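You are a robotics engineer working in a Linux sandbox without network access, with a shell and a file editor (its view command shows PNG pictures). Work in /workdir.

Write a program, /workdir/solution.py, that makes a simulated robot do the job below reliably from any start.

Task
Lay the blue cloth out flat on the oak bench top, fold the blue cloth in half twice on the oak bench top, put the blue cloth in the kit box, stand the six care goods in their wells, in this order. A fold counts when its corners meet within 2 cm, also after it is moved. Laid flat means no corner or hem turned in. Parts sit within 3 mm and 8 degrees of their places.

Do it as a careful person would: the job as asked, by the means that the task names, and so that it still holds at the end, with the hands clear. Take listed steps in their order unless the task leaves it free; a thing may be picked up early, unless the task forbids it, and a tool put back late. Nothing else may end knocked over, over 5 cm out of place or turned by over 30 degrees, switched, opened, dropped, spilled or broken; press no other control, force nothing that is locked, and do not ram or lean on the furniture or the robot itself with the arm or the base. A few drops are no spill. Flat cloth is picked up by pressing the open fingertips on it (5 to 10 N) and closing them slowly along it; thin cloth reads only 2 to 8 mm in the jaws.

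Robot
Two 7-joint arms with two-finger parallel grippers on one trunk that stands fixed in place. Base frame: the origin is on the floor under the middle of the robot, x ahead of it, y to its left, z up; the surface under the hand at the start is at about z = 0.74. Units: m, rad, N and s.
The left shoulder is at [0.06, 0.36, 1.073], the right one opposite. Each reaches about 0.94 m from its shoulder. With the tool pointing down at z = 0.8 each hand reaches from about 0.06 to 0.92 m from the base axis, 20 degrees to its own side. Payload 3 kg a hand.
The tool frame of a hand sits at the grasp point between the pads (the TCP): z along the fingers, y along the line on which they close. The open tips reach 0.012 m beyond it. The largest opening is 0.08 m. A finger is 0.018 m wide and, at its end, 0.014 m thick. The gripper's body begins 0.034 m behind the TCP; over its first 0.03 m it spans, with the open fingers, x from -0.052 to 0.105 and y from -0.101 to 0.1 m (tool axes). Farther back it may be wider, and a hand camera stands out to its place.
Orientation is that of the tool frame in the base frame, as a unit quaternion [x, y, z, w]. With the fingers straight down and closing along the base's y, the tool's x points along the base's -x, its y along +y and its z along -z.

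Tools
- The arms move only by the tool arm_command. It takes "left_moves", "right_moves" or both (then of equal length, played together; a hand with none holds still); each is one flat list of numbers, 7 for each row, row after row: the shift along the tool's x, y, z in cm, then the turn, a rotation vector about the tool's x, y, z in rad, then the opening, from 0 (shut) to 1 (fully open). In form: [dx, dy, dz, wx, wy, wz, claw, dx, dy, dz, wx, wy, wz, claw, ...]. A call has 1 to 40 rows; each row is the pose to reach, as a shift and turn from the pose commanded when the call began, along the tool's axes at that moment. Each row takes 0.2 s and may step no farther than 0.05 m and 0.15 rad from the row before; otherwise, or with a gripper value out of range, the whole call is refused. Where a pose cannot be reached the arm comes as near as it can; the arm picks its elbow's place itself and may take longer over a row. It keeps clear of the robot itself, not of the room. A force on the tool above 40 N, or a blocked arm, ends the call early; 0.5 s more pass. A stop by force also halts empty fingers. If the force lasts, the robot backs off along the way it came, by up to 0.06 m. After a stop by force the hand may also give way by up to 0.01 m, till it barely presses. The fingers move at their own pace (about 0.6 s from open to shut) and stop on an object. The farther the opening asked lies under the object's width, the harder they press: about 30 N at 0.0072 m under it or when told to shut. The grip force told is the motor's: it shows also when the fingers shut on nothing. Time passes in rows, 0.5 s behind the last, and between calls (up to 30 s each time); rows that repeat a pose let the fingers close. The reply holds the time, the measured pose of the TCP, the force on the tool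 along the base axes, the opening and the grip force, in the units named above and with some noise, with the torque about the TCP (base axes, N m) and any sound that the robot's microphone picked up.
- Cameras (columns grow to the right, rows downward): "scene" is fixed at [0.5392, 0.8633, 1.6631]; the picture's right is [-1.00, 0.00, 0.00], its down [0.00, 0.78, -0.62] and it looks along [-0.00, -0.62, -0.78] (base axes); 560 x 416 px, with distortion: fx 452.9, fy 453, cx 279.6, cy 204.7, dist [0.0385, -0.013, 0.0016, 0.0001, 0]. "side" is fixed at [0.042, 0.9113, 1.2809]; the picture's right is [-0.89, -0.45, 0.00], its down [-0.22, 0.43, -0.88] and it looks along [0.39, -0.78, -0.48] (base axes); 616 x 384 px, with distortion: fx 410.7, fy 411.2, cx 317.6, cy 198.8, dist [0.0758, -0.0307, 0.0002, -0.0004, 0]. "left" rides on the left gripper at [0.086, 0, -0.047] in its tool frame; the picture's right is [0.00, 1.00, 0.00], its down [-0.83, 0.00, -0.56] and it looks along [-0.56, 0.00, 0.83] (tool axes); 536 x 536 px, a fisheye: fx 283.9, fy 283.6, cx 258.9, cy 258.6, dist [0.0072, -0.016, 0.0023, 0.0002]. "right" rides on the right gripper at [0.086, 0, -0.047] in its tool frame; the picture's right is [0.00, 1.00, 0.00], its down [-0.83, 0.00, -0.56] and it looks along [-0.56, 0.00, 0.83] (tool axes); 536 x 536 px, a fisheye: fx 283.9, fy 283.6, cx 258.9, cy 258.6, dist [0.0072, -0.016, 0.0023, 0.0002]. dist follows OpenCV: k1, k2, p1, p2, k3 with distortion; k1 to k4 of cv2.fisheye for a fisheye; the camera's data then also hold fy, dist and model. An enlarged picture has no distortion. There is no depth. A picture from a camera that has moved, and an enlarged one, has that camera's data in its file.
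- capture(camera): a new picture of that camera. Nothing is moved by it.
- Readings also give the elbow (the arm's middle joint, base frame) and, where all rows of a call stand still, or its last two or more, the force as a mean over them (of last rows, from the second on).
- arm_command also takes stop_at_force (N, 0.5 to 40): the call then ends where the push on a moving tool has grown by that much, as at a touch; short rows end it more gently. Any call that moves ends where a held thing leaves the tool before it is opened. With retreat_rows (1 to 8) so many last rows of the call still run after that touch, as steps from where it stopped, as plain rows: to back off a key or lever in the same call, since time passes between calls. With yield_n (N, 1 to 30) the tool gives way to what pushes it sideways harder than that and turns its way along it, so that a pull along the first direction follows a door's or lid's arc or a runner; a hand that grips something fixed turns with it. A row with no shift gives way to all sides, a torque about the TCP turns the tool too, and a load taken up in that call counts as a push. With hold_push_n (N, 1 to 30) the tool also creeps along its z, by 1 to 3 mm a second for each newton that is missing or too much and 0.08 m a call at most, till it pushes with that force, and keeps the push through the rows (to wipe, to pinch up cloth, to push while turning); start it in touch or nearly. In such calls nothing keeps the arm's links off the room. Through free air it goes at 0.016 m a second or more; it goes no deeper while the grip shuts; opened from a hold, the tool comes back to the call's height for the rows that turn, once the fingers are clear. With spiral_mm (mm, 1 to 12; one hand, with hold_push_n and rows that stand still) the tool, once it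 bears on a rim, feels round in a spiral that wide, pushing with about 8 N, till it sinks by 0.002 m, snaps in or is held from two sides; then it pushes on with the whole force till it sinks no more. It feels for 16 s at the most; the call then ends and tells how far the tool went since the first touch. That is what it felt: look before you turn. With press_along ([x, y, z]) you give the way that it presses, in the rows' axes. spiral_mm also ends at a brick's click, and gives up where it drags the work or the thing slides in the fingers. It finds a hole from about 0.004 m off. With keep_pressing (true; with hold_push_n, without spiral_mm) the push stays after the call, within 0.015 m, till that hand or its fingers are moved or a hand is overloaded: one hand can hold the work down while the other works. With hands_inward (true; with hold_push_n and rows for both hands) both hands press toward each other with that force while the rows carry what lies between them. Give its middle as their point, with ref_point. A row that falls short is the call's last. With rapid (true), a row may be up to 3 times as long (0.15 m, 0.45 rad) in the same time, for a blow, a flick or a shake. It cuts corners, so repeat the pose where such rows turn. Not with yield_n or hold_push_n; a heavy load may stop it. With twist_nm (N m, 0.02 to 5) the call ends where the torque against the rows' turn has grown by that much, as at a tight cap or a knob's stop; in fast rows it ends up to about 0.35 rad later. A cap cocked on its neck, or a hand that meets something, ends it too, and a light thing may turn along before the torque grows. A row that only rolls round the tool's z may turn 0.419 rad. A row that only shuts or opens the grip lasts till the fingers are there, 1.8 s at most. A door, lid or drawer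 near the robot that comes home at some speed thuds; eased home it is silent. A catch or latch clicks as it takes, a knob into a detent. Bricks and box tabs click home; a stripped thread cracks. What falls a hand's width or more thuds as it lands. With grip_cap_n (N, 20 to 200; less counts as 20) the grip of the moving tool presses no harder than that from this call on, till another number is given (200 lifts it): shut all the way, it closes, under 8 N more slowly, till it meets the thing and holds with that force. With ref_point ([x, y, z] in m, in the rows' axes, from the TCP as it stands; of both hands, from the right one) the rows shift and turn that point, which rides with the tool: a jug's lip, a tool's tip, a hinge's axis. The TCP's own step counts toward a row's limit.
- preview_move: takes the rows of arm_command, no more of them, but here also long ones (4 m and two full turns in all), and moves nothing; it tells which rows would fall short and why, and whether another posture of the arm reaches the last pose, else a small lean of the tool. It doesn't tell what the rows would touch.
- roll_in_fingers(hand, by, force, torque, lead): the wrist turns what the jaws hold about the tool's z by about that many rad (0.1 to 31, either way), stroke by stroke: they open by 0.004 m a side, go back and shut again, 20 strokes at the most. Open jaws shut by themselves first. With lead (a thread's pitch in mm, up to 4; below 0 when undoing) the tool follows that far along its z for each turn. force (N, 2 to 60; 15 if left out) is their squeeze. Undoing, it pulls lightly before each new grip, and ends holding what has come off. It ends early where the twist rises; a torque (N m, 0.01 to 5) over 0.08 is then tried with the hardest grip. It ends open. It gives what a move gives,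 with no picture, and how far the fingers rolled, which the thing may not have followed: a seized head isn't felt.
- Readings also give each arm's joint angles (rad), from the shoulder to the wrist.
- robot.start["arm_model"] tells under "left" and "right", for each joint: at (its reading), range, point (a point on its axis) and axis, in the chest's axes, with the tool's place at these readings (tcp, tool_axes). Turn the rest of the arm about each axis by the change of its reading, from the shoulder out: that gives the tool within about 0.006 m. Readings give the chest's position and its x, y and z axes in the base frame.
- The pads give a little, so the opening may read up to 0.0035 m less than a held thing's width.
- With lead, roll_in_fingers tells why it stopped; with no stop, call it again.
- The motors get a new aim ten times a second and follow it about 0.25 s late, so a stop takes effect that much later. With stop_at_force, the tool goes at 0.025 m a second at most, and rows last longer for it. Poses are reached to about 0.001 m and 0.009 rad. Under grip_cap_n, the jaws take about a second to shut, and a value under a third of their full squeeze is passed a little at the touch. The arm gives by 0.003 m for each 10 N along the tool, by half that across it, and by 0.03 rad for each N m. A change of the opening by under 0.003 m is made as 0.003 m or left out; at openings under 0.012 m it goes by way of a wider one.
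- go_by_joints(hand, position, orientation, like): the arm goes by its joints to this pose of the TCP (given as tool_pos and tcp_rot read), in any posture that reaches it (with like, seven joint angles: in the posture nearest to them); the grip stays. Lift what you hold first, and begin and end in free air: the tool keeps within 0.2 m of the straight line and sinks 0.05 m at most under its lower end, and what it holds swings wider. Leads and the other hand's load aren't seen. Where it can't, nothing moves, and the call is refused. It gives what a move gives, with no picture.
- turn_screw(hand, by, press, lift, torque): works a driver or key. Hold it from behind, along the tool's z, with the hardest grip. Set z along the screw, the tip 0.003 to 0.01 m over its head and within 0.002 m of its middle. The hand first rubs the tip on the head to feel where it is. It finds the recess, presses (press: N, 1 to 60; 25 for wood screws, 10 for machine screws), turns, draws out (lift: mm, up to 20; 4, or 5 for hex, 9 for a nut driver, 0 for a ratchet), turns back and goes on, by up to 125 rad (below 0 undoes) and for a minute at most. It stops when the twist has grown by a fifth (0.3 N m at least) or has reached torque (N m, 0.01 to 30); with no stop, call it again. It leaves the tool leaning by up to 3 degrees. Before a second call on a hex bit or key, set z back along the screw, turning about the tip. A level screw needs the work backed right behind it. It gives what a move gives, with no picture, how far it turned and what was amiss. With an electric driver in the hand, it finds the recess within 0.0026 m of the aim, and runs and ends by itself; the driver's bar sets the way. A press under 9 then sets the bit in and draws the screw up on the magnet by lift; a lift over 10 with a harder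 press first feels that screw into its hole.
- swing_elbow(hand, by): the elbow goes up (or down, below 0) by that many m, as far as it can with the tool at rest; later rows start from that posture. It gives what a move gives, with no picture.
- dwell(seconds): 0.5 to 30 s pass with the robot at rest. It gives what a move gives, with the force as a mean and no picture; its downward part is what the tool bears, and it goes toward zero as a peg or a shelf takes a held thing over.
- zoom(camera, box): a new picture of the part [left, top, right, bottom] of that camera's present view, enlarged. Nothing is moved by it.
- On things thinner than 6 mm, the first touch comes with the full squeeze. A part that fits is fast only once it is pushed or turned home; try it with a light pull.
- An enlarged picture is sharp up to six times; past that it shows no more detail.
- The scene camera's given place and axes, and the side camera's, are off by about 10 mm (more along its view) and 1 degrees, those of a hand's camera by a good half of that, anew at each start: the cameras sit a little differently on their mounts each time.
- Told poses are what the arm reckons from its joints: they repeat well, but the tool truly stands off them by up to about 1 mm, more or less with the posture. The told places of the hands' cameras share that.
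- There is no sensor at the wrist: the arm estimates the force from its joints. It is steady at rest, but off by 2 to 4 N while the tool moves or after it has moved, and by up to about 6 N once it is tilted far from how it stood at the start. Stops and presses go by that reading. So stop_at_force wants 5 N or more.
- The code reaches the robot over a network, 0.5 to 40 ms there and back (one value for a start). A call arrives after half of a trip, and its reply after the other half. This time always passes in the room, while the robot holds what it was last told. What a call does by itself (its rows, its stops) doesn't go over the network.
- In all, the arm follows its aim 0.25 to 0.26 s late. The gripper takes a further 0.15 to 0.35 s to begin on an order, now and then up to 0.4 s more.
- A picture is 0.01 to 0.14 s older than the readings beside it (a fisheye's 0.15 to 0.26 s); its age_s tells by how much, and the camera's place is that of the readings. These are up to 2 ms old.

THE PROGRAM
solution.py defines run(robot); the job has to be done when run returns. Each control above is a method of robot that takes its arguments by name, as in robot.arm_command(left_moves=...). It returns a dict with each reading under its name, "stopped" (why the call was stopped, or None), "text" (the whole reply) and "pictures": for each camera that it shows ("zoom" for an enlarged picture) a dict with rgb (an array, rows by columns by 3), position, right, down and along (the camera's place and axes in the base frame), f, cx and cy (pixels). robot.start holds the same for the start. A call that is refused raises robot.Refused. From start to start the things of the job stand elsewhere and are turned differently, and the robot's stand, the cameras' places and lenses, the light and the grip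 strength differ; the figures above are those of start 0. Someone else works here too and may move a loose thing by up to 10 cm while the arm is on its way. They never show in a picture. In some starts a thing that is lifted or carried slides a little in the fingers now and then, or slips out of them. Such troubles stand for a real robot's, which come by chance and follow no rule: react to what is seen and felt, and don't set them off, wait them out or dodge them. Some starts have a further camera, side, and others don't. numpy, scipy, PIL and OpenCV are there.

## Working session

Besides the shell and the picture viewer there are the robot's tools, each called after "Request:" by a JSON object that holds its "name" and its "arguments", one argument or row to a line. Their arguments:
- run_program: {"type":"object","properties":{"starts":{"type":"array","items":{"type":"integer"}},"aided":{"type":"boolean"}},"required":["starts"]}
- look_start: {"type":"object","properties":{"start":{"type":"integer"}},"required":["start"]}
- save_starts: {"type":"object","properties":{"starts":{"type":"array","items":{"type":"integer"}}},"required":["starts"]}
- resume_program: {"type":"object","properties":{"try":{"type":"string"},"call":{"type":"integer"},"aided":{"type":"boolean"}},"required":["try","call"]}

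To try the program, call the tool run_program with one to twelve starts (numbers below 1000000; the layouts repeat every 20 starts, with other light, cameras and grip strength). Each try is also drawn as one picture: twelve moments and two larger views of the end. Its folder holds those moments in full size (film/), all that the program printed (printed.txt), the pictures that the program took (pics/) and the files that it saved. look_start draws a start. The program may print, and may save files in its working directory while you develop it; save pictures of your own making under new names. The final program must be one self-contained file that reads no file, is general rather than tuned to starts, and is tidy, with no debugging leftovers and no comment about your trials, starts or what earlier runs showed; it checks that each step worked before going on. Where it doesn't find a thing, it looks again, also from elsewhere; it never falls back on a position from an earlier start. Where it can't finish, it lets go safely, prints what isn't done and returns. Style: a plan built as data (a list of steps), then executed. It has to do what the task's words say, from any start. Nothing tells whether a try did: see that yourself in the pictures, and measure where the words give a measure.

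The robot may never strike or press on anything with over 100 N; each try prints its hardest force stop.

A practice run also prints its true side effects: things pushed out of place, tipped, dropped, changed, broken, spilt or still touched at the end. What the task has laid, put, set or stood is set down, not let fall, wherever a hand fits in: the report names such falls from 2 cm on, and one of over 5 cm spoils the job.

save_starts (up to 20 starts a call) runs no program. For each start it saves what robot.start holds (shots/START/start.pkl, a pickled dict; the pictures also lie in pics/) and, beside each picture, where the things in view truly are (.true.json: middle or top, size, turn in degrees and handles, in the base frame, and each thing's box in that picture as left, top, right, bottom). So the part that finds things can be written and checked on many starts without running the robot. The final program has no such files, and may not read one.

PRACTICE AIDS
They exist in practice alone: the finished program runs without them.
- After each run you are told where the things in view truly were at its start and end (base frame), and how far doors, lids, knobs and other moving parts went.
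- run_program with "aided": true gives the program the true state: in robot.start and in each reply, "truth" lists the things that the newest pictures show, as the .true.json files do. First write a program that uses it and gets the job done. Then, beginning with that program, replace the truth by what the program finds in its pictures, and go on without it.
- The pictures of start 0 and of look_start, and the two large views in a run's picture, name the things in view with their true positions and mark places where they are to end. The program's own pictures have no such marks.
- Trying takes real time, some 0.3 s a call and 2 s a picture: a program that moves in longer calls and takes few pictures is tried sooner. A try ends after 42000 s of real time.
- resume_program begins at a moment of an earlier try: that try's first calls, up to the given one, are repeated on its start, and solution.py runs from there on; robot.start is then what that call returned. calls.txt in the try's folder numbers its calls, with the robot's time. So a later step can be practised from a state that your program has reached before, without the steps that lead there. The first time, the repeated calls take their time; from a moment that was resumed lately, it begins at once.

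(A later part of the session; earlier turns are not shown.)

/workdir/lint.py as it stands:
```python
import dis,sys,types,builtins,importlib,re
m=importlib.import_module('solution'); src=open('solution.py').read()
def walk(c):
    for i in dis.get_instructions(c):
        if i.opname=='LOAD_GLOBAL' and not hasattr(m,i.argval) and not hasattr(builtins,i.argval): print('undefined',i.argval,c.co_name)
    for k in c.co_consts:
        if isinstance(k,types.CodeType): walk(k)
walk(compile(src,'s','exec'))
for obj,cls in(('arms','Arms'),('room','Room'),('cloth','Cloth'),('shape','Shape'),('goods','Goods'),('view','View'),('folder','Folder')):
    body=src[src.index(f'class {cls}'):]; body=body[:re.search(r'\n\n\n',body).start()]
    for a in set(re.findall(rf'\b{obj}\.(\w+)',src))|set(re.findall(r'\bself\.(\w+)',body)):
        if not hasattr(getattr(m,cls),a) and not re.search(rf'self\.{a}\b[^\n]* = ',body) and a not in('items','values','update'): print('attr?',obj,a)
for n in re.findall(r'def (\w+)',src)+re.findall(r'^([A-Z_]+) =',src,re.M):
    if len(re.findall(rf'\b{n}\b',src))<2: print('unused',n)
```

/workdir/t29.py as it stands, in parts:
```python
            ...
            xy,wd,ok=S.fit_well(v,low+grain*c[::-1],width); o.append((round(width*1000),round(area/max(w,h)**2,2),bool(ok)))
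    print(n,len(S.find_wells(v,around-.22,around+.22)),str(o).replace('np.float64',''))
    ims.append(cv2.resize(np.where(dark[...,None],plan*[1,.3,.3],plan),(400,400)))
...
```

View /workdir/v/s.png

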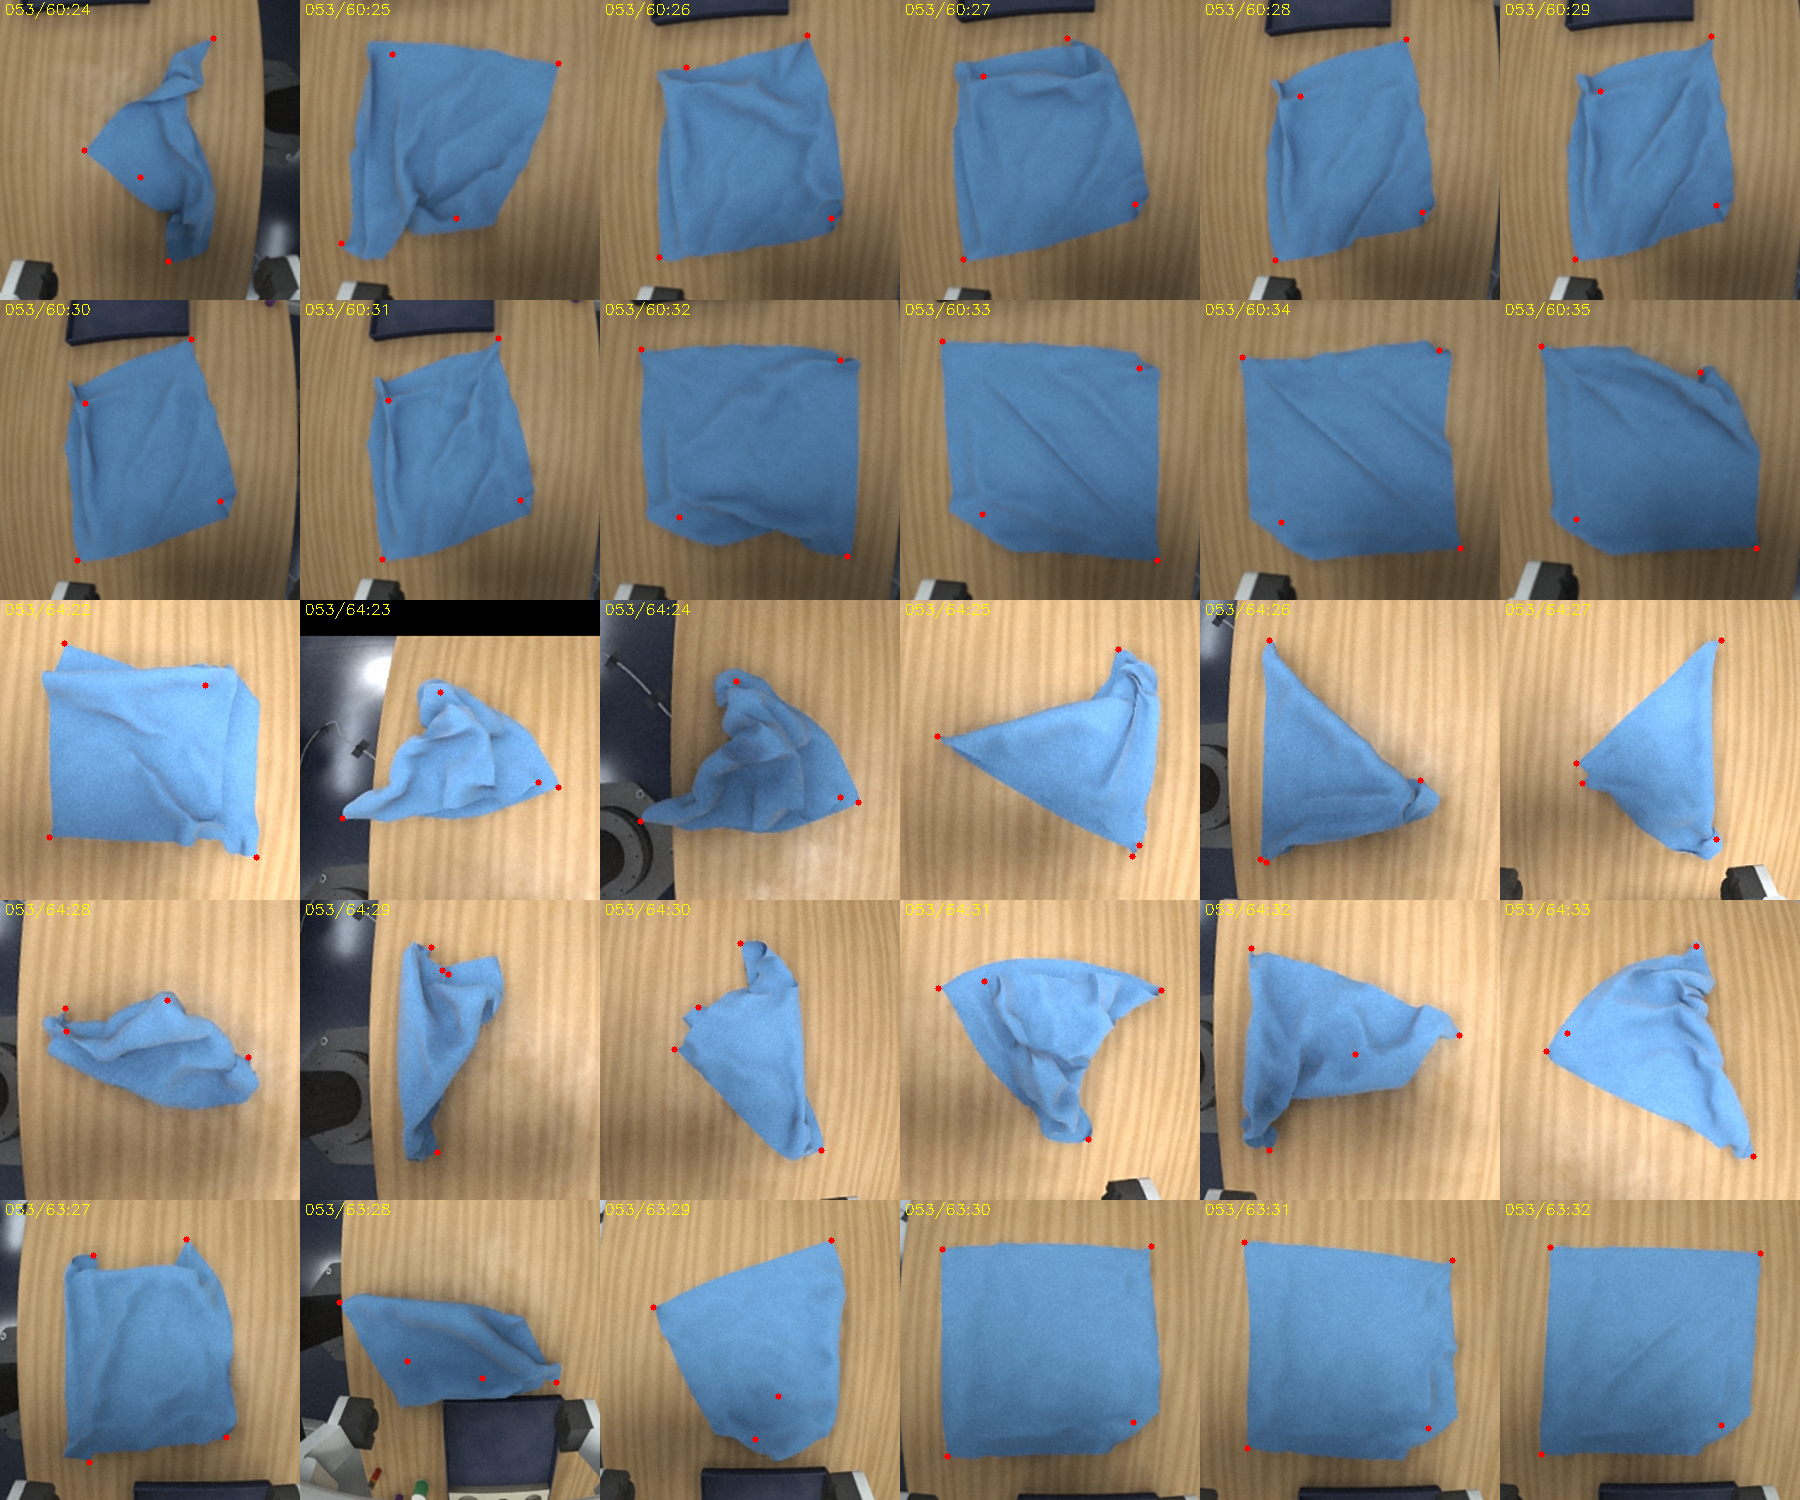

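```bash
cd /workdir; for r in 012 013 014 015 016 017 018 019 020 021 022 023 024 025 026 027 028 029 030 031; do echo "== $r $(grep -h VARIANT runs/${r}_start2/log.txt)"; grep -v '^#\|VARIANT\|^FOLD\|^TEXT\|^DOWN\|^left\|^right' runs/${r}_start2/log.txt | sed 's/SHAPE//; s/np.float64//g' | cut -c1-175 | tail -5; done; for r in 032_start13 033_start0 034_start13 035_start0 036_start0; do echo "== $r"; grep -v '^#\|^TEXT\|^DOWN' runs/$r/log.txt | cut -c1-175; done
```

```text
== 012 
 3 area 0.985 frame [287 288] miss 8 [285 282 278 282] [394 403] | open 0.99 top 0.744 [287 284 283 286 399 408] [[-163, 116], [-118, -168], [162, -114], [119, 165]]
pinched {'left': 0.0022, 'right': 0.0022}
 f1 area 0.521 frame [152 297] miss 14 | open 0.52 top 0.754 [287  15 283  29 298 272] [[150, -11], [-137, 4], [-148, -7], [135, 14]]
pinched {'left': 0.0022, 'right': 0.0025}
 f2 area 0.29 frame [169 169] miss 35 | open 0.29 top 0.781 [27 58 41 53 34 80] [[4, 12], [9, 39], [-20, -11], [7, -41]]
== 013 
CALL 16
pinched {'left': 0.0029, 'right': 0.004}
 hang | open 0.11 top 0.926 [56  9 44 33 50 53] [[28, 10], [-28, 6], [-21, -1], [19, -15]]
z [-0.1195 -0.1255 -0.1265 -0.1405]
 f2 area 0.263 frame [148 150] miss 7 | open 0.26 top 0.771 [58  5 34 44 53 38] [[36, 11], [-22, 6], [-17, 5], [5, -21]]
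== 014 VARIANT gap=.044,force=18
hang [[-8, -2, -164], [65, -57, -164], [5, 76, -128], [-14, 61, -144]]
CALL 24
 f2 area 0.347 frame [200 208] miss 60 | open 0.35 top 0.777 [ 99 156  28 145 171 143] [[-89, 20], [-47, -70], [82, 18], [55, 30]]
regrip 0.0022
 box | open 0.33 top 0.787 [ 41 156  18 139 156 142] [[-60, 46], [-76, 8], [74, -34], [63, -20]]
== 015 VARIANT gap=.072,force=18
hang [[-4, 70, -130], [-8, 52, -140], [8, 65, -127], [-18, 75, -123]]
CALL 12
 f2 area 0.264 frame [148 154] miss 11 | open 0.27 top 0.756 [19 24  8  3  8 22] [[3, 2], [-16, 3], [7, -6], [6, 2]]
regrip 0.0029
 box | open 0.27 top 0.764 [18 19 22 25  6 38] [[3, 4], [-13, 13], [0, -2], [8, -17]]
== 016 VARIANT one=1,gap=.072,force=18
hang [[-17, 56, -135], [-5, 43, -140], [18, 54, -129], [-28, 53, -135]]
CALL 12
 f2 area 0.26 frame [148 149] miss 8 | open 0.26 top 0.755 [16 19 13  1 13 16] [[5, 2], [-11, 6], [0, -10], [5, 3]]
regrip 0.0083
 box | open 0.26 top 0.763 [14 15 12  5 14 17] [[5, 4], [-9, 5], [-2, -9], [7, -1]]
== 017 VARIANT one=1,gap=.072,force=8
hang [[2, 33, -145], [-5, 20, -152], [7, 51, -132], [-31, 48, -134]]
CALL 12
 f2 area 0.266 frame [149 160] miss 15 | open 0.27 top 0.76 [21 41 14  7 21 29] [[1, 4], [-19, 12], [12, -15], [7, -1]]
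regrip 0.0029
 box | open 0.26 top 0.767 [19 29  4 12 11 29] [[2, 4], [-16, 11], [9, -6], [6, -9]]
== 018 VARIANT one=1,gap=.072,force=30
 f1 area 0.499 frame [144 291] miss 8 | open 0.51 top 0.754 [288   8 281   4 282 288] [[-73, 122], [71, -128], [72, -120], [-69, 124]]
== 019 VARIANT one=1,gap=.072,force=18,off=.025,d=dict(force=14)
hang [[0, 65, -111], [12, 53, -119], [37, 52, -101], [-16, 54, -122]]
CALL 12
 f2 area 0.255 frame [146 149] miss 9 | open 0.25 top 0.769 [12 43 51 10 52  7] [[16, 2], [4, 6], [-31, -19], [10, 11]]
pinched {'right': 0.0029}
 box | open 0.24 top 0.771 [10 30 36  6 36  7] [[12, 1], [3, 4], [-23, -9], [10, 4]]
== 020 VARIANT one=1,gap=.08,force=18,off=.012,d=dict(deep=.02,gap=.034)
hang [[-4, 53, -131], [-1, 51, -131], [11, 58, -109], [-11, 57, -130]]
CALL 12
 f2 area 0.262 frame [146 150] miss 5 | open 0.26 top 0.759 [10 31 26  3 26 13] [[1, 6], [-9, 8], [6, -20], [4, 6]]
pinched {'right': 0.0025}
 box | open 0.25 top 0.763 [ 8 20 13  2 14 10] [[0, 3], [-8, 6], [4, -11], [2, 2]]
== 021 VARIANT one=1,gap=.072,force=28,f=dict(stroke=.008)
hang [[0, 65, -129], [-7, 35, -149], [12, 53, -132], [-21, 60, -132]]
CALL 13
 f2 area 0.27 frame [154 159] miss 19 | open 0.27 top 0.761 [35 32  9  4  8 30] [[10, -4], [-20, 14], [3, -9], [7, -1]]
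pinched {'right': 0.0022}
 box | open 0.26 top 0.769 [35 32  6  2  7 35] [[9, 1], [-21, 1], [3, -2], [9, -1]]
== 022 VARIANT one=1,gap=.058,force=28
hang [[6, 47, -144], [9, 51, -146], [44, 45, -124], [8, 65, -128]]
CALL 12
 f2 area 0.262 frame [146 155] miss 13 | open 0.26 top 0.763 [ 5 36 20 13 34 17] [[-4, 11], [-10, 11], [10, -21], [4, -1]]
pinched {'right': 0.0022}
 box | open 0.26 top 0.772 [ 6 35  6 28 32 32] [[-6, 7], [-12, 7], [9, -10], [9, -4]]
== 023 VARIANT one=1,gap=.072,force=28,f=dict(roll=.7)
hang [[-26, 58, -130], [-11, 46, -138], [24, 52, -128], [-38, 56, -129]]
CALL 12
 f2 area 0.252 frame [145 154] miss 13 | open 0.25 top 0.77 [20 15 23  2 24 20] [[10, 2], [-9, 6], [-11, -9], [10, 0]]
pinched {'right': 0.0022}
 box | open 0.27 top 0.764 [17 19 11 13 16 25] [[5, 5], [-12, 5], [-2, -5], [9, -6]]
== 024 
6N n=1 gap 0.0713 inner [ 142.5 -141.9] outer [ 142.7 -135.3] F 5.5 clk 179.0
28N n=1 gap 0.031 inner [ 124.6 -120.9] outer [ 123.4 -114.4] F 28.5 clk 182.4
28N n=1 gap 0.0709 inner [ 142.5 -142.4] outer [ 142.7 -135. ] F 27.2 clk 185.8
12N n=20 gap 0.0295 inner [ 121.1 -120.2] outer [ 120.4 -113.7] F 12.3 clk 195.6
12N n=20 gap 0.0716 inner [ 142.5 -142.2] outer [ 143.2 -136.2] F 11.2 clk 202.8
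== 025 VARIANT off=.045,gaps=(.014,.007,0.)
0.0 gap 0.0029 26.9 inner [ 112.8 -105.3] outer [100.6 -84.3] z [-12 -12 -12 -12] F 6.5 clk 153.5
0.775 gap 0.0029 26.8 inner [110.9 -99.6] outer [ 98.8 -79. ] z [-30 -30 -30 -30] F 1.2 clk 154.9
0.8 gap 0.0029 27.0 inner [ 93.8 -79.8] outer [ 79.9 -59.1] z [-58 -58 -58 -58] F 0.2 clk 156.5
0.84 gap 0.0029 27.3 inner [ 51.8 -38.7] outer [ 37.1 -19.1] z [-99 -99 -95 -91] F 0.1 clk 158.3
wait gap 0.0029 26.8 inner [ 51.8 -38.7] outer [ 37.1 -19.1] z [-99 -99 -95 -91] F 0.1 clk 162.1
== 026 VARIANT off=.045,gaps=(.014,.005)
0.005 gap 0.005 0.4 inner [ 111.1 -106.7] outer [ 99.8 -89.7] z [-13 -13 -13 -13] F 7.0 clk 150.3
0.775 gap 0.005 0.2 inner [ 111.1 -107.7] outer [101.2 -89.9] z [-30 -30 -30 -30] F 0.4 clk 151.7
0.8 gap 0.005 0.4 inner [ 99.  -95.2] outer [ 86.8 -72. ] z [-59 -59 -59 -59] F -0.3 clk 153.3
0.84 gap 0.005 0.1 inner [ 70.6 -67. ] outer [ 55.4 -41.7] z [-98 -98 -98 -98] F 1.7 clk 155.1
wait gap 0.005 0.1 inner [ 70.6 -67. ] outer [ 55.4 -41.7] z [-98 -98 -98 -98] F 1.7 clk 158.9
== 027 VARIANT off=0,gaps=(.03,.02,.012,0.)
0.012 gap 0.0115 inner [ 117. -124.] delta [0. 3.] lat [65. 57. 70. 63.] z [-12 -12 -12 -12] F 8.2
0.0 gap 0.0029 inner [ 117. -123.] delta [2. 7.] lat [65. 56. 69. 65.] z [-12 -12 -12 -12] F 9.5
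0.8 gap 0.0029 inner [ 103. -110.] delta [1. 6.] lat [57. 54. 61. 62.] z [-55 -55 -55 -55] F 0.0
0.84 gap 0.0029 inner [ 65. -67.] delta [-0.  6.] lat [49. 46. 53. 56.] z [-98 -98 -98 -98] F -0.4
0.905 gap 0.0029 inner [-4. -5.] delta [-24. -22.] lat [27. 22. 49. 56.] z [-148 -151 -135 -128] F 1.1
== 028 VARIANT off=0,g0=.08,gaps=(.028,),up=.016
up gap 0.0263 inner [ 119. -118.] delta [-1.  0.] lat [71. 65. 75. 70.] z [-25 -25 -25 -25] F -1.1
shut gap 0.0029 inner [ 117. -118.] delta [-0.  0.] lat [70. 65. 74. 70.] z [-25 -25 -25 -25] F -0.8
0.8 gap 0.0029 inner [ 106. -103.] delta [-0.  1.] lat [70. 68. 75. 73.] z [-58 -58 -58 -58] F 1.4
0.84 gap 0.0029 inner [ 70. -62.] delta [-0.  1.] lat [72. 73. 76. 76.] z [-99 -99 -99 -99] F 0.9
0.905 gap 0.0029 inner [-4. -5.] delta [-11. -22.] lat [69. 65. 76. 65.] z [-142 -142 -138 -132] F 0.8
== 029 VARIANT f=dict()
hang 0.0029 [[9, 69, -140], [10, 70, -139], [27, 68, -130], [1, 78, -135]]
CALL 14
 f2 area 0.256 frame [146 148] miss 6 | open 0.25 top 0.759 [ 3 16 15  2 16  5] [[-1, 4], [-4, 3], [5, -11], [1, 4]]
pinched {'right': 0.0043}
 box | open 0.26 top 0.76 [3 9 8 1 8 3] [[0, 2], [-3, 2], [2, -6], [0, 2]]
== 030 VARIANT f=dict(up=.012)
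hang 0.0029 [[3, 71, -136], [4, 72, -134], [25, 69, -126], [-5, 80, -131]]
CALL 14
 f2 area 0.26 frame [147 148] miss 5 | open 0.25 top 0.761 [ 4 17 19  2 17  6] [[0, 4], [-4, 2], [5, -13], [1, 6]]
pinched {'right': 0.0043}
 box | open 0.26 top 0.759 [4 9 8 1 7 4] [[0, 2], [-4, 2], [3, -5], [0, 3]]
== 031 VARIANT f=dict(gap=.07,narrow=.024,up=.013)
hang 0.0025 [[7, 54, -141], [6, 53, -142], [42, 46, -127], [0, 70, -132]]
CALL 14
 f2 area 0.257 frame [148 149] miss 9 | open 0.25 top 0.763 [13 32 23  3 25 17] [[1, 7], [-13, 7], [8, -18], [4, 5]]
pinched {'right': 0.0043}
 box | open 0.27 top 0.764 [14 27 10  7 17 19] [[1, 5], [-13, 8], [7, -11], [4, -1]]
== 032_start13
VARIANT base='011_start13',ops=[('iron',.05,.06,4),('iron',.045,.06,8)]
SHAPE pre area 0.942 frame [283 284] miss 14 | open 0.96 top 0.757 [281 276 266 267 395 374] [[143, 138], [-138, 133], [-136, -143], [130, -129]]
iron tip out/side/z [36.  4. 17.] 0.96
iron tip out/side/z [43.  6. 19.] 0.96
SHAPE post area 0.957 frame [284 287] miss 9 | open 0.96 top 0.759 [282 279 271 268 397 380] [[141, 140], [-141, 134], [-136, -145], [135, -128]]
== 033_start0
VARIANT base='011_start0',ops=[('drag',.02,.025,3),('iron',.07,.06,4)]
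SHAPE pre area 0.962 frame [287 290] miss 29 | open 0.96 top 0.758 [273 279 259 245 399 344] [[141, 137], [-132, 125], [-132, -154], [123, -107]]
drag tip out/side/z [-53.  11.   1.] 0.95
iron tip out/side/z [-5.  9.  1.] 0.96
SHAPE post area 0.973 frame [287 291] miss 30 | open 0.96 top 0.759 [275 278 259 245 398 346] [[140, 138], [-135, 123], [-130, -155], [125, -106]]
== 034_start13
VARIANT base='011_start13',ops=[('stamp',.05,.016,6)]
SHAPE pre area 0.944 frame [283 285] miss 15 | open 0.96 top 0.757 [281 276 266 267 395 374] [[143, 138], [-138, 133], [-136, -143], [130, -129]]
stamp tip out/side/z [-8.  1.  9.] 0.96
SHAPE post area 0.948 frame [283 284] miss 5 [278 276 276 283] [391 395] | open 0.96 top 0.751 [281 276 276 275 395 387] [[141, 140], [-140, 135], [-138, -141], [138, -135]]
== 035_start0
VARIANT base='011_start0',ops=[('lay',dict(shake=.14))]
SHAPE pre area 0.963 frame [287 290] miss 30 | open 0.96 top 0.758 [273 279 259 245 399 344] [[141, 137], [-132, 125], [-132, -154], [123, -107]]
pinched {'left': 0.002, 'right': 0.0022}
SHAPE lay area 0.946 frame [287 289] miss 21 | open 0.94 top 0.757 [265 281 261 262 400 355] [[135, 144], [-130, 127], [-132, -154], [127, -118]]
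z [0.755 0.747 0.747 0.741]
SHAPE post area 0.948 frame [288 289] miss 21 | open 0.94 top 0.757 [265 281 261 262 400 355] [[135, 144], [-130, 127], [-132, -154], [127, -118]]
== 036_start0
VARIANT base='011_start0',ops=[('lay',dict(flip=1)),('stamp',.06,.016,6)]
SHAPE pre area 0.963 frame [287 290] miss 30 | open 0.96 top 0.758 [273 279 259 245 399 344] [[141, 137], [-132, 125], [-132, -154], [123, -107]]
pinched {'left': 0.002, 'right': 0.0022}
SHAPE lay area 0.731 frame [238 308] miss 38 | open 0.73 top 0.774 [190 263 176 275 359 289] [[-105, 149], [82, 119], [100, -144], [-75, -124]]
z [0.741 0.765 0.774 0.757]
stamp tip out/side/z [-41.   3.  16.] 0.73
SHAPE post area 0.735 frame [235 313] miss 38 | open 0.73 top 0.774 [190 263 177 276 359 291] [[-105, 150], [82, 120], [100, -144], [-76, -126]]
```

```bash
cd /workdir && wc -l src/*.py dev/*.py && cat build.sh && cat src/a_core.py
```

```text
   388 src/a_core.py
    63 src/b_bench.py
   220 src/c_find.py
   107 src/d_shape.py
   191 src/e_room.py
   324 src/f_goods.py
   398 src/g_cloth.py
    60 src/h_plan.py
    19 dev/e1.py
     7 dev/e10.py
    16 dev/e11.py
    52 dev/e12.py
    16 dev/e2.py
    64 dev/e3.py
    42 dev/e4.py
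    18 dev/e5.py
    22 dev/e6.py
    43 dev/e7.py
    25 dev/e8.py
    68 dev/e9.py
    76 dev/fold.py
    74 dev/full.py
    19 dev/goods_test.py
    41 dev/hooks.py
    38 dev/k.py
   120 dev/lib.py
    22 dev/res.py
    37 dev/x.py
    22 dev/y.py
    13 dev/z.py
  2605 total
#!/bin/sh
cd /workdir; F=""; for n in "$@"; do F="$F dev/$n.py"; done; cat src/[a-y]*.py dev/hooks.py $F > solution.py; python3 lint.py
"""Spread a cloth, fold it twice, put it in the kit box and stand six care goods in their wells."""
from collections import Counter, namedtuple
from contextlib import suppress
from functools import partial
from itertools import chain, permutations, product

import cv2
import numpy as np
from scipy.optimize import least_squares, minimize
from scipy.spatial.transform import Rotation

HANDS = ("left", "right")
SHOULDER = {"left": np.array([0.06, 0.36, 1.073]), "right": np.array([0.06, -0.36, 1.073])}
SIDE = {"left": 1, "right": -1}
UPPER_ARM, FOREARM = 0.3266, 0.3928
ELBOW_KINKS = (0.2554, 0.2116)  # how far these two stand off the arm's line when the joints read 0
BENCH_Z = 0.74
TIP = 0.012                     # the fingertips reach this far beyond the TCP
FULL_GAP = 0.08
CLEAR_Z = 0.90                  # a TCP this high passes over everything on the bench
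CAMERA_ON_TOOL = np.array([0.086, 0.0, -0.047])

# yaw: the way the hand's camera faces; lean: the way the fingers point (rad); gap: jaw opening
Pose = namedtuple("Pose", "x y z yaw lean_x lean_y gap", defaults=(0.0, 0.0, 0.0, FULL_GAP))


class Trouble(Exception):
    """A motion or a step did not come out as planned."""


# ---------------------------------------------------------------- geometry

def unit(angle):
    return np.array([np.cos(angle), np.sin(angle)])


def heading(v):
    return float(np.arctan2(v[1], v[0]))


def norm(v):
    return np.linalg.norm(v, axis=-1)


def wrap(angle, centre=0.0, period=2 * np.pi):
    return (angle - centre + period / 2) % period - period / 2 + centre


def turned(v, angle):
    return np.asarray(v) @ np.array([unit(angle), unit(angle + np.pi / 2)])


def at_height(xy, z):
    xy = np.asarray(xy, float)
    return np.concatenate([xy, np.broadcast_to(z, xy.shape[:-1])[..., None]], -1)


def xy_of(pose):
    return np.array(pose[:2])


def shifted(pose, by, dz=0.0):
    return pose._replace(x=pose.x + by[0], y=pose.y + by[1], z=pose.z + dz)


def rotation_of(pose):
    return (Rotation.from_rotvec([pose.lean_y, -pose.lean_x, 0])
            * Rotation.from_euler("z", pose.yaw) * Rotation.from_quat([0, 1, 0, 0]))


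def middle_yaw(hand, xy):
    """The yaw at which the last joint is in the middle of its range."""
    return heading(np.asarray(xy) - SHOULDER[hand][:2]) - SIDE[hand] * np.pi / 4


def wrist_of(hand, pose):
    """From the shoulder to the wrist, with the elbow up."""
    along = rotation_of(pose).apply([0, 0, 1])
    flange = np.array(pose[:3]) - 0.21 * along - SHOULDER[hand]
    outward = at_height(unit(heading(flange)), 0.0)
    outward -= along * (outward @ along)
    return flange - 0.088 * outward / norm(outward)


def posture(hand, pose):
    """The joint angles for a pose, with the elbow over the line from the shoulder to the hand; rough if it leans aside."""
    def angle(a, b, opposite):
        return np.arccos(np.clip((a * a + b * b - opposite ** 2) / (2 * a * b), -1, 1))

    wrist, outward = wrist_of(hand, pose), heading(xy_of(pose) - SHOULDER[hand][:2])
    shoulder = np.arctan2(wrist[:2] @ unit(outward), wrist[2]) - angle(UPPER_ARM, norm(wrist), FOREARM) - ELBOW_KINKS[0]
    elbow = np.pi - angle(UPPER_ARM, FOREARM, norm(wrist)) + sum(ELBOW_KINKS)
    return [-SIDE[hand] * outward, shoulder, 0, elbow, 0, np.pi - shoulder - elbow - unit(outward) @ pose[4:6],
            SIDE[hand] * (pose.yaw - outward)]


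def in_reach(hand, pose):
    return (0.222 < norm(wrist_of(hand, pose)) < 0.70 and abs(pose.yaw - middle_yaw(hand, pose[:2])) < 2.65
            and posture(hand, pose)[5] > -0.55)


def within_reach(hand, pose):
    """The pose, leant towards or away from the shoulder as little as it takes to reach it."""
    outward = unit(heading(xy_of(pose) - SHOULDER[hand][:2]))
    for lean in sorted(np.arange(-0.7, 0.9, 0.05), key=abs):
        leant = pose._replace(lean_x=pose.lean_x + lean * outward[0], lean_y=pose.lean_y + lean * outward[1])
        if 0.235 < norm(wrist_of(hand, leant)) < 0.69:
            return leant
    return pose


def arm_balls(hand, pose):
    """Balls that cover a hand and its forearm, as rows of x, y, z and radius."""
    on_tool = np.array([(0, y, -0.065, 0.04) for y in np.linspace(-0.07, 0.07, 5)]
                       + [(x, 0, -0.055, 0.027) for x in (-0.028, 0.05, 0.085)]
                       + [(0, 0, z, 0.055) for z in (-0.13, -0.17, -0.21, -0.25)])
    wrist = wrist_of(hand, pose)
    sag = np.sqrt(max(0.365 ** 2 - norm(wrist / 2) ** 2, 0.0))
    forearm = SHOULDER[hand] + np.linspace(wrist, 0.45 * wrist + [0, 0, sag], 8)
    return np.vstack([np.c_[rotation_of(pose).apply(on_tool[:, :3]) + pose[:3], on_tool[:, 3]],
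                      at_height(forearm, 0.075)])


def room_between(a, b):
    """The least room between two sets of balls."""
    return (norm(a[:, None, :3] - b[:, :3]) - a[:, 3:] - b[:, 3]).min()


def pitched(xy, z, yaw, pitch, gap=FULL_GAP):
    """A pose whose fingers lean about the line on which they close; above 0 away from the camera."""
    return Pose(*xy, z, yaw, *(pitch * unit(yaw)), gap)


def pitch_of(pose):
    return float(unit(pose.yaw) @ pose[4:6])


def hand_points(pose):
    """Points over the underside of a hand: fingers, body and camera."""
    fingers = [(x, side * (pose.gap / 2 + t * thick), z) for x in (-0.009, 0.009) for side in (-1, 1)
               for t in (0, 0.5, 1) for z, thick in ((TIP, 0.014), (-0.008, 0.014), (-0.022, 0.026))]
    body = list(product(np.linspace(-0.033, 0.033, 5), np.linspace(-0.103, 0.103, 14), [-0.034]))
    stalks = list(product([-0.052, 0.066, 0.085, 0.105], [-0.025, 0, 0.025], [-0.034]))
    wrist = [(*(0.06 * unit(a)), -0.12) for a in np.arange(8) * np.pi / 4]
    return rotation_of(pose).apply(fingers + body + stalks + wrist) + pose[:3]


def clearance(pose, posts, walls):
    """The least room between a hand and the walls or upright posts (rows of x, y, radius, top)."""
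    points = hand_points(pose)
    room = np.maximum(norm(points[:, None, :2] - posts[:, :2]) - posts[:, 2], points[:, 2:] - posts[:, 3])
    return min(room.min(initial=1.0), walls[0] - points[:, 0].max(), points[:, 1].min() - walls[1],
               points[:, 2].min(where=np.arange(len(points)) >= 36, initial=1.0) - BENCH_Z)


def camera_place(pose):
    return rotation_of(pose).apply(CAMERA_ON_TOOL) + pose[:3]


def view_pose(hand, xy, yaw, height, lean=0.3):
    """The pose that puts the hand's camera at this height as nearly over xy as it gets, looking nearly straight down."""
    pose = pitched((0, 0), 0, yaw, -lean)
    x, y, z = at_height(xy, BENCH_Z + height) - camera_place(pose)
    pose = pose._replace(x=x, y=y, z=z)
    outward = unit(heading(xy_of(pose) - SHOULDER[hand][:2]))
    nearby = (shifted(pose, by * outward) for by in sorted(np.arange(-0.7, 0.3, 0.01), key=abs))
    return next((near for near in nearby if 0.25 < norm(wrist_of(hand, near)) < 0.67), pose)


# ---------------------------------------------------------------- cameras

OAK = np.array([190.0, 155.0, 110.0])


def balanced(rgb):
    """The picture, smoothed a little and scaled so that the bench top has its usual colour."""
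    image = cv2.GaussianBlur(np.asarray(rgb, np.float32), (0, 0), 0.7)
    r, g, b = np.moveaxis(image, -1, 0)
    oak = (r > 50) & (r > g) & (g > 1.08 * b) & (r > 1.25 * b)
    gain = OAK / np.median(image[oak], axis=0) if oak.sum() > 500 else 1.0
    return (image * gain).astype(np.float32)


def warmth(colour):
    """About 0.26 on oak, near 0 on grey things, below 0 on blue ones."""
    return (colour[..., 0] - colour[..., 2]) / (colour[..., 0] + colour[..., 2] + 10)


def largest_blob(mask):
    _, labels, stats, _ = cv2.connectedComponentsWithStats(mask.astype(np.uint8))
    return labels == 1 + np.argmax(stats[1:, cv2.CC_STAT_AREA]) if len(stats) > 1 else labels > 0


def outlines(mask, low, grain):
    """The outer outlines of a plan's mask, as places, with their areas."""
    found = cv2.findContours(mask.astype(np.uint8), cv2.RETR_EXTERNAL, cv2.CHAIN_APPROX_NONE)[0]
    return [(c[:, 0, ::-1] * grain + low, cv2.contourArea(c) * grain ** 2) for c in found]


class View:
    """A picture of a hand's fisheye camera, with the means to go between pixels and places."""

    def __init__(self, picture, mount=np.zeros(6)):
        self.picture = picture
        self.colour = balanced(picture["rgb"])
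        self.hsv = cv2.cvtColor(self.colour, cv2.COLOR_RGB2HSV)
        self.focal = np.array([picture["f"], picture.get("fy", picture["f"])])
        self.centre = np.array([picture["cx"], picture["cy"]])
        self.lens = np.r_[picture["dist"][::-1], 1.0]
        self.remount(mount)

    def remount(self, mount):
        """Corrects the told camera place by a shift and a turn, both in the camera's axes."""
        told = np.array([self.picture[k] for k in ("right", "down", "along")], float).T
        self.origin = np.array(self.picture["position"], float) + told @ mount[:3]
        self.axes = told @ Rotation.from_rotvec(mount[3:]).as_matrix()

    def pixels(self, points):
        d = (np.asarray(points, float) - self.origin) @ self.axes
        r = np.maximum(norm(d[..., :2]), 1e-9)
        angle = np.minimum(np.arctan2(r, d[..., 2]), 1.5)
        bent = angle * np.polyval(self.lens, angle ** 2)
        return self.centre + self.focal * d[..., :2] * (bent / r)[..., None]

    def rays(self, pixels):
        d = (np.asarray(pixels, float) - self.centre) / self.focal
        bent = np.maximum(norm(d), 1e-9)
        angle = bent
        for _ in range(5):
            angle = bent / np.polyval(self.lens, angle ** 2)
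        return at_height(d * (np.sin(angle) / bent)[..., None], np.cos(angle)) @ self.axes.T

    def places(self, pixels, z):
        """Where the rays of these pixels meet the level plane at height z."""
        rays = self.rays(pixels)
        return self.origin[:2] + rays[..., :2] * (z - self.origin[2]) / np.minimum(rays[..., 2:], -1e-3)

    def sample(self, image, points):
        """The values of an image-sized array at a two-dimensional array of points."""
        uv = self.pixels(points).astype(np.float32)
        return cv2.remap(image, uv[..., 0], uv[..., 1], cv2.INTER_LINEAR)

    def plan(self, low, high, z, grain):
        """The level plane at height z seen from above: cell [i, j] lies at low + grain * (i, j)."""
        grid = np.meshgrid(*(np.arange(a, b, grain) for a, b in zip(low, high)), indexing="ij")
        return self.sample(self.colour, at_height(np.stack(grid, -1), z))


# ---------------------------------------------------------------- arms

class Arms:
    """Moves the hands through poses given in the base frame and keeps the latest readings."""

    def __init__(self, robot):
        self.robot = robot
        self.readings = dict(robot.start)
        self.asked_gap = {h: FULL_GAP if self.gap(h) > FULL_GAP / 2 else 0.0 for h in HANDS}
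        self.mount = {h: np.zeros(6) for h in HANDS}
        self.walls = (np.inf, -np.inf)          # x of the wall ahead, y of the wall on the right

    def call(self, control, **arguments):
        try:
            reply = getattr(self.robot, control)(**arguments)
        except self.robot.Refused as refusal:
            raise Trouble(f"{control} was refused: {refusal}")
        self.readings.update(reply)
        return reply

    def gap(self, hand):
        return float(self.readings[hand + "_opening"])

    def force(self, hand):
        return np.array(self.readings[hand + "_force"], float)

    def pose(self, hand):
        position = self.readings[hand + "_tool_pos"]
        rotation = Rotation.from_quat(self.readings[hand + "_tcp_rot"])
        along = rotation.apply([0, 0, 1])
        lean = unit(heading(along)) * np.arctan2(norm(along[:2]), -along[2])
        upright = Rotation.from_rotvec([-lean[1], lean[0], 0]) * rotation
        yaw = wrap(heading(upright.apply([-1, 0, 0])), middle_yaw(hand, position[:2]))
        return Pose(*position, yaw, *lean, self.asked_gap[hand])

    def span(self):
        return norm(xy_of(self.pose("left")) - xy_of(self.pose("right")))

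    def look(self, hand):
        return View(self.call("capture", camera=hand)["pictures"][hand], self.mount[hand])

    def rows(self, hand, poses):
        now = self.pose(hand)
        back = rotation_of(now).inv()
        return [round(float(v), 5) for p in poses
                for v in (*back.apply(np.subtract(p[:3], now[:3])) * 100,
                          *(back * rotation_of(p)).as_rotvec(), np.clip(p.gap / FULL_GAP, 0, 1))]

    def move(self, ways, step=0.045, lead=0, rest=0, **options):
        """Takes each hand through its list of poses, together. Returns why it stopped, or None."""
        last = {h: self.pose(h) for h in ways}
        paths = {h: [last[h]] * lead for h in ways}
        for i in range(max(map(len, ways.values()))):
            goal = {h: way[min(i, len(way) - 1)] for h, way in ways.items()}
            change = {h: np.subtract(goal[h], last[h]) for h in ways}
            count = int(np.ceil(max(max(norm(c[:3]) / step, norm(c[3:6]) / 0.13) for c in change.values())))
            if count == 0 and (i == 0 or any(c[6] for c in change.values())):
                count = 1
            for h in ways:
                paths[h] += [Pose(*(last[h] + change[h] * (k + 1) / count))._replace(gap=goal[h].gap)
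                             for k in range(count)]
            last = goal
        paths = {h: path + path[-1:] * rest for h, path in paths.items()}
        rows = 40 if all(np.ptp([p.yaw for p in path]) < 2.6 for path in paths.values()) else 20
        for i in range(0, max(map(len, paths.values())), rows):
            part = {h: path[i:i + rows] for h, path in paths.items()}
            reply = self.call("arm_command", **{h + "_moves": self.rows(h, part[h]) for h in ways}, **options)
            self.asked_gap.update({h: part[h][-1].gap for h in ways})
            if reply["stopped"]:
                return reply["stopped"]
        return None

    def go(self, ways, within=0.015, **options):
        """Like move, but the hands have to arrive."""
        stopped = self.move(ways, **options)
        if stopped:
            raise Trouble(f"stopped on the way: {stopped}")
        for hand, way in ways.items():
            miss = np.subtract(self.pose(hand), way[-1])
            if norm(miss[:3]) > within or norm(miss[3:6]) > 10 * within:
                raise Trouble(f"the {hand} hand fell short")

    def route(self, hand, goal):
        """Up, off the walls, round the shoulder rather than past it, and down to the goal."""
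        def inside(pose):
            return pose._replace(x=min(pose.x, self.walls[0] - 0.14), y=max(pose.y, self.walls[1] + 0.14))

        start, end = (p._replace(z=max(p.z, CLEAR_Z)) for p in (self.pose(hand), goal))
        half = Pose(*np.add(inside(start), inside(end)) / 2)._replace(gap=goal.gap)
        out = [xy_of(p) - SHOULDER[hand][:2] for p in (half, start, end)]
        detour = max(0.0, min(0.36, (norm(out[1]) + norm(out[2])) / 2) - norm(out[0]))
        return [start, inside(start), shifted(half, unit(heading(out[0])) * detour), inside(end), end, goal]

    def travel(self, goals, **options):
        self.go({h: self.route(h, goal) for h, goal in goals.items()}, **options)

    def reach(self, goal, **options):
        """Takes the right hand there. Beside the wall it turns first, by its joints: turning on the way swings the elbow out."""
        start, inside = self.route("right", goal)[:2]
        turn = goal.yaw - middle_yaw("right", goal[:2]) - inside.yaw + middle_yaw("right", inside[:2])
        if self.has_strayed("right") or abs(turn) > 0.6 and self.walls[1] > SHOULDER["right"][1] - 0.3:
            inside = inside._replace(z=max(inside.z, CLEAR_Z + 0.04))
            self.go({"right": [start, inside]}, **options)
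            self.by_joints("right", inside._replace(yaw=inside.yaw + turn))
        self.travel({"right": goal}, **options)

    def has_strayed(self, hand):
        """Whether the elbow is off to one side."""
        return abs(self.readings[hand + "_joint angles"][2]) > 0.45

    def by_joints(self, hand, pose):
        with suppress(Trouble):
            self.call("go_by_joints", hand=hand, position=[float(v) for v in pose[:3]],
                      orientation=rotation_of(pose).as_quat().tolist(), like=[float(v) for v in posture(hand, pose)])

    def look_from(self, hand, poses):
        """A picture of this hand's camera, once the hands are at about these poses, high over the bench."""
        self.travel(poses, within=0.06, rest=1)
        view = self.look(hand)
        for moved in filter(self.has_strayed, poses):
            self.by_joints(moved, self.pose(moved))
        return view

    def park_left(self):
        if norm(np.subtract(self.pose("left"), parked("left"))[:4]) > 0.05:
            self.travel({"left": parked("left")}, within=0.06)

    def part_hands(self):
        """Moves the hands up and away from each other, as far as they will go."""
        across = unit(heading(xy_of(self.pose("left")) - xy_of(self.pose("right")))) + [0, 1]
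        for hand in HANDS * 2:
            self.move({hand: [shifted(self.pose(hand), 0.02 * SIDE[hand] * across, 0.03)]})

    def set_gap(self, hands, gap, **options):
        self.move({h: [self.pose(h)._replace(gap=gap)] for h in hands}, **options)


def parked(hand):
    return Pose(0.56, 0.38 * SIDE[hand], 1.02)
```

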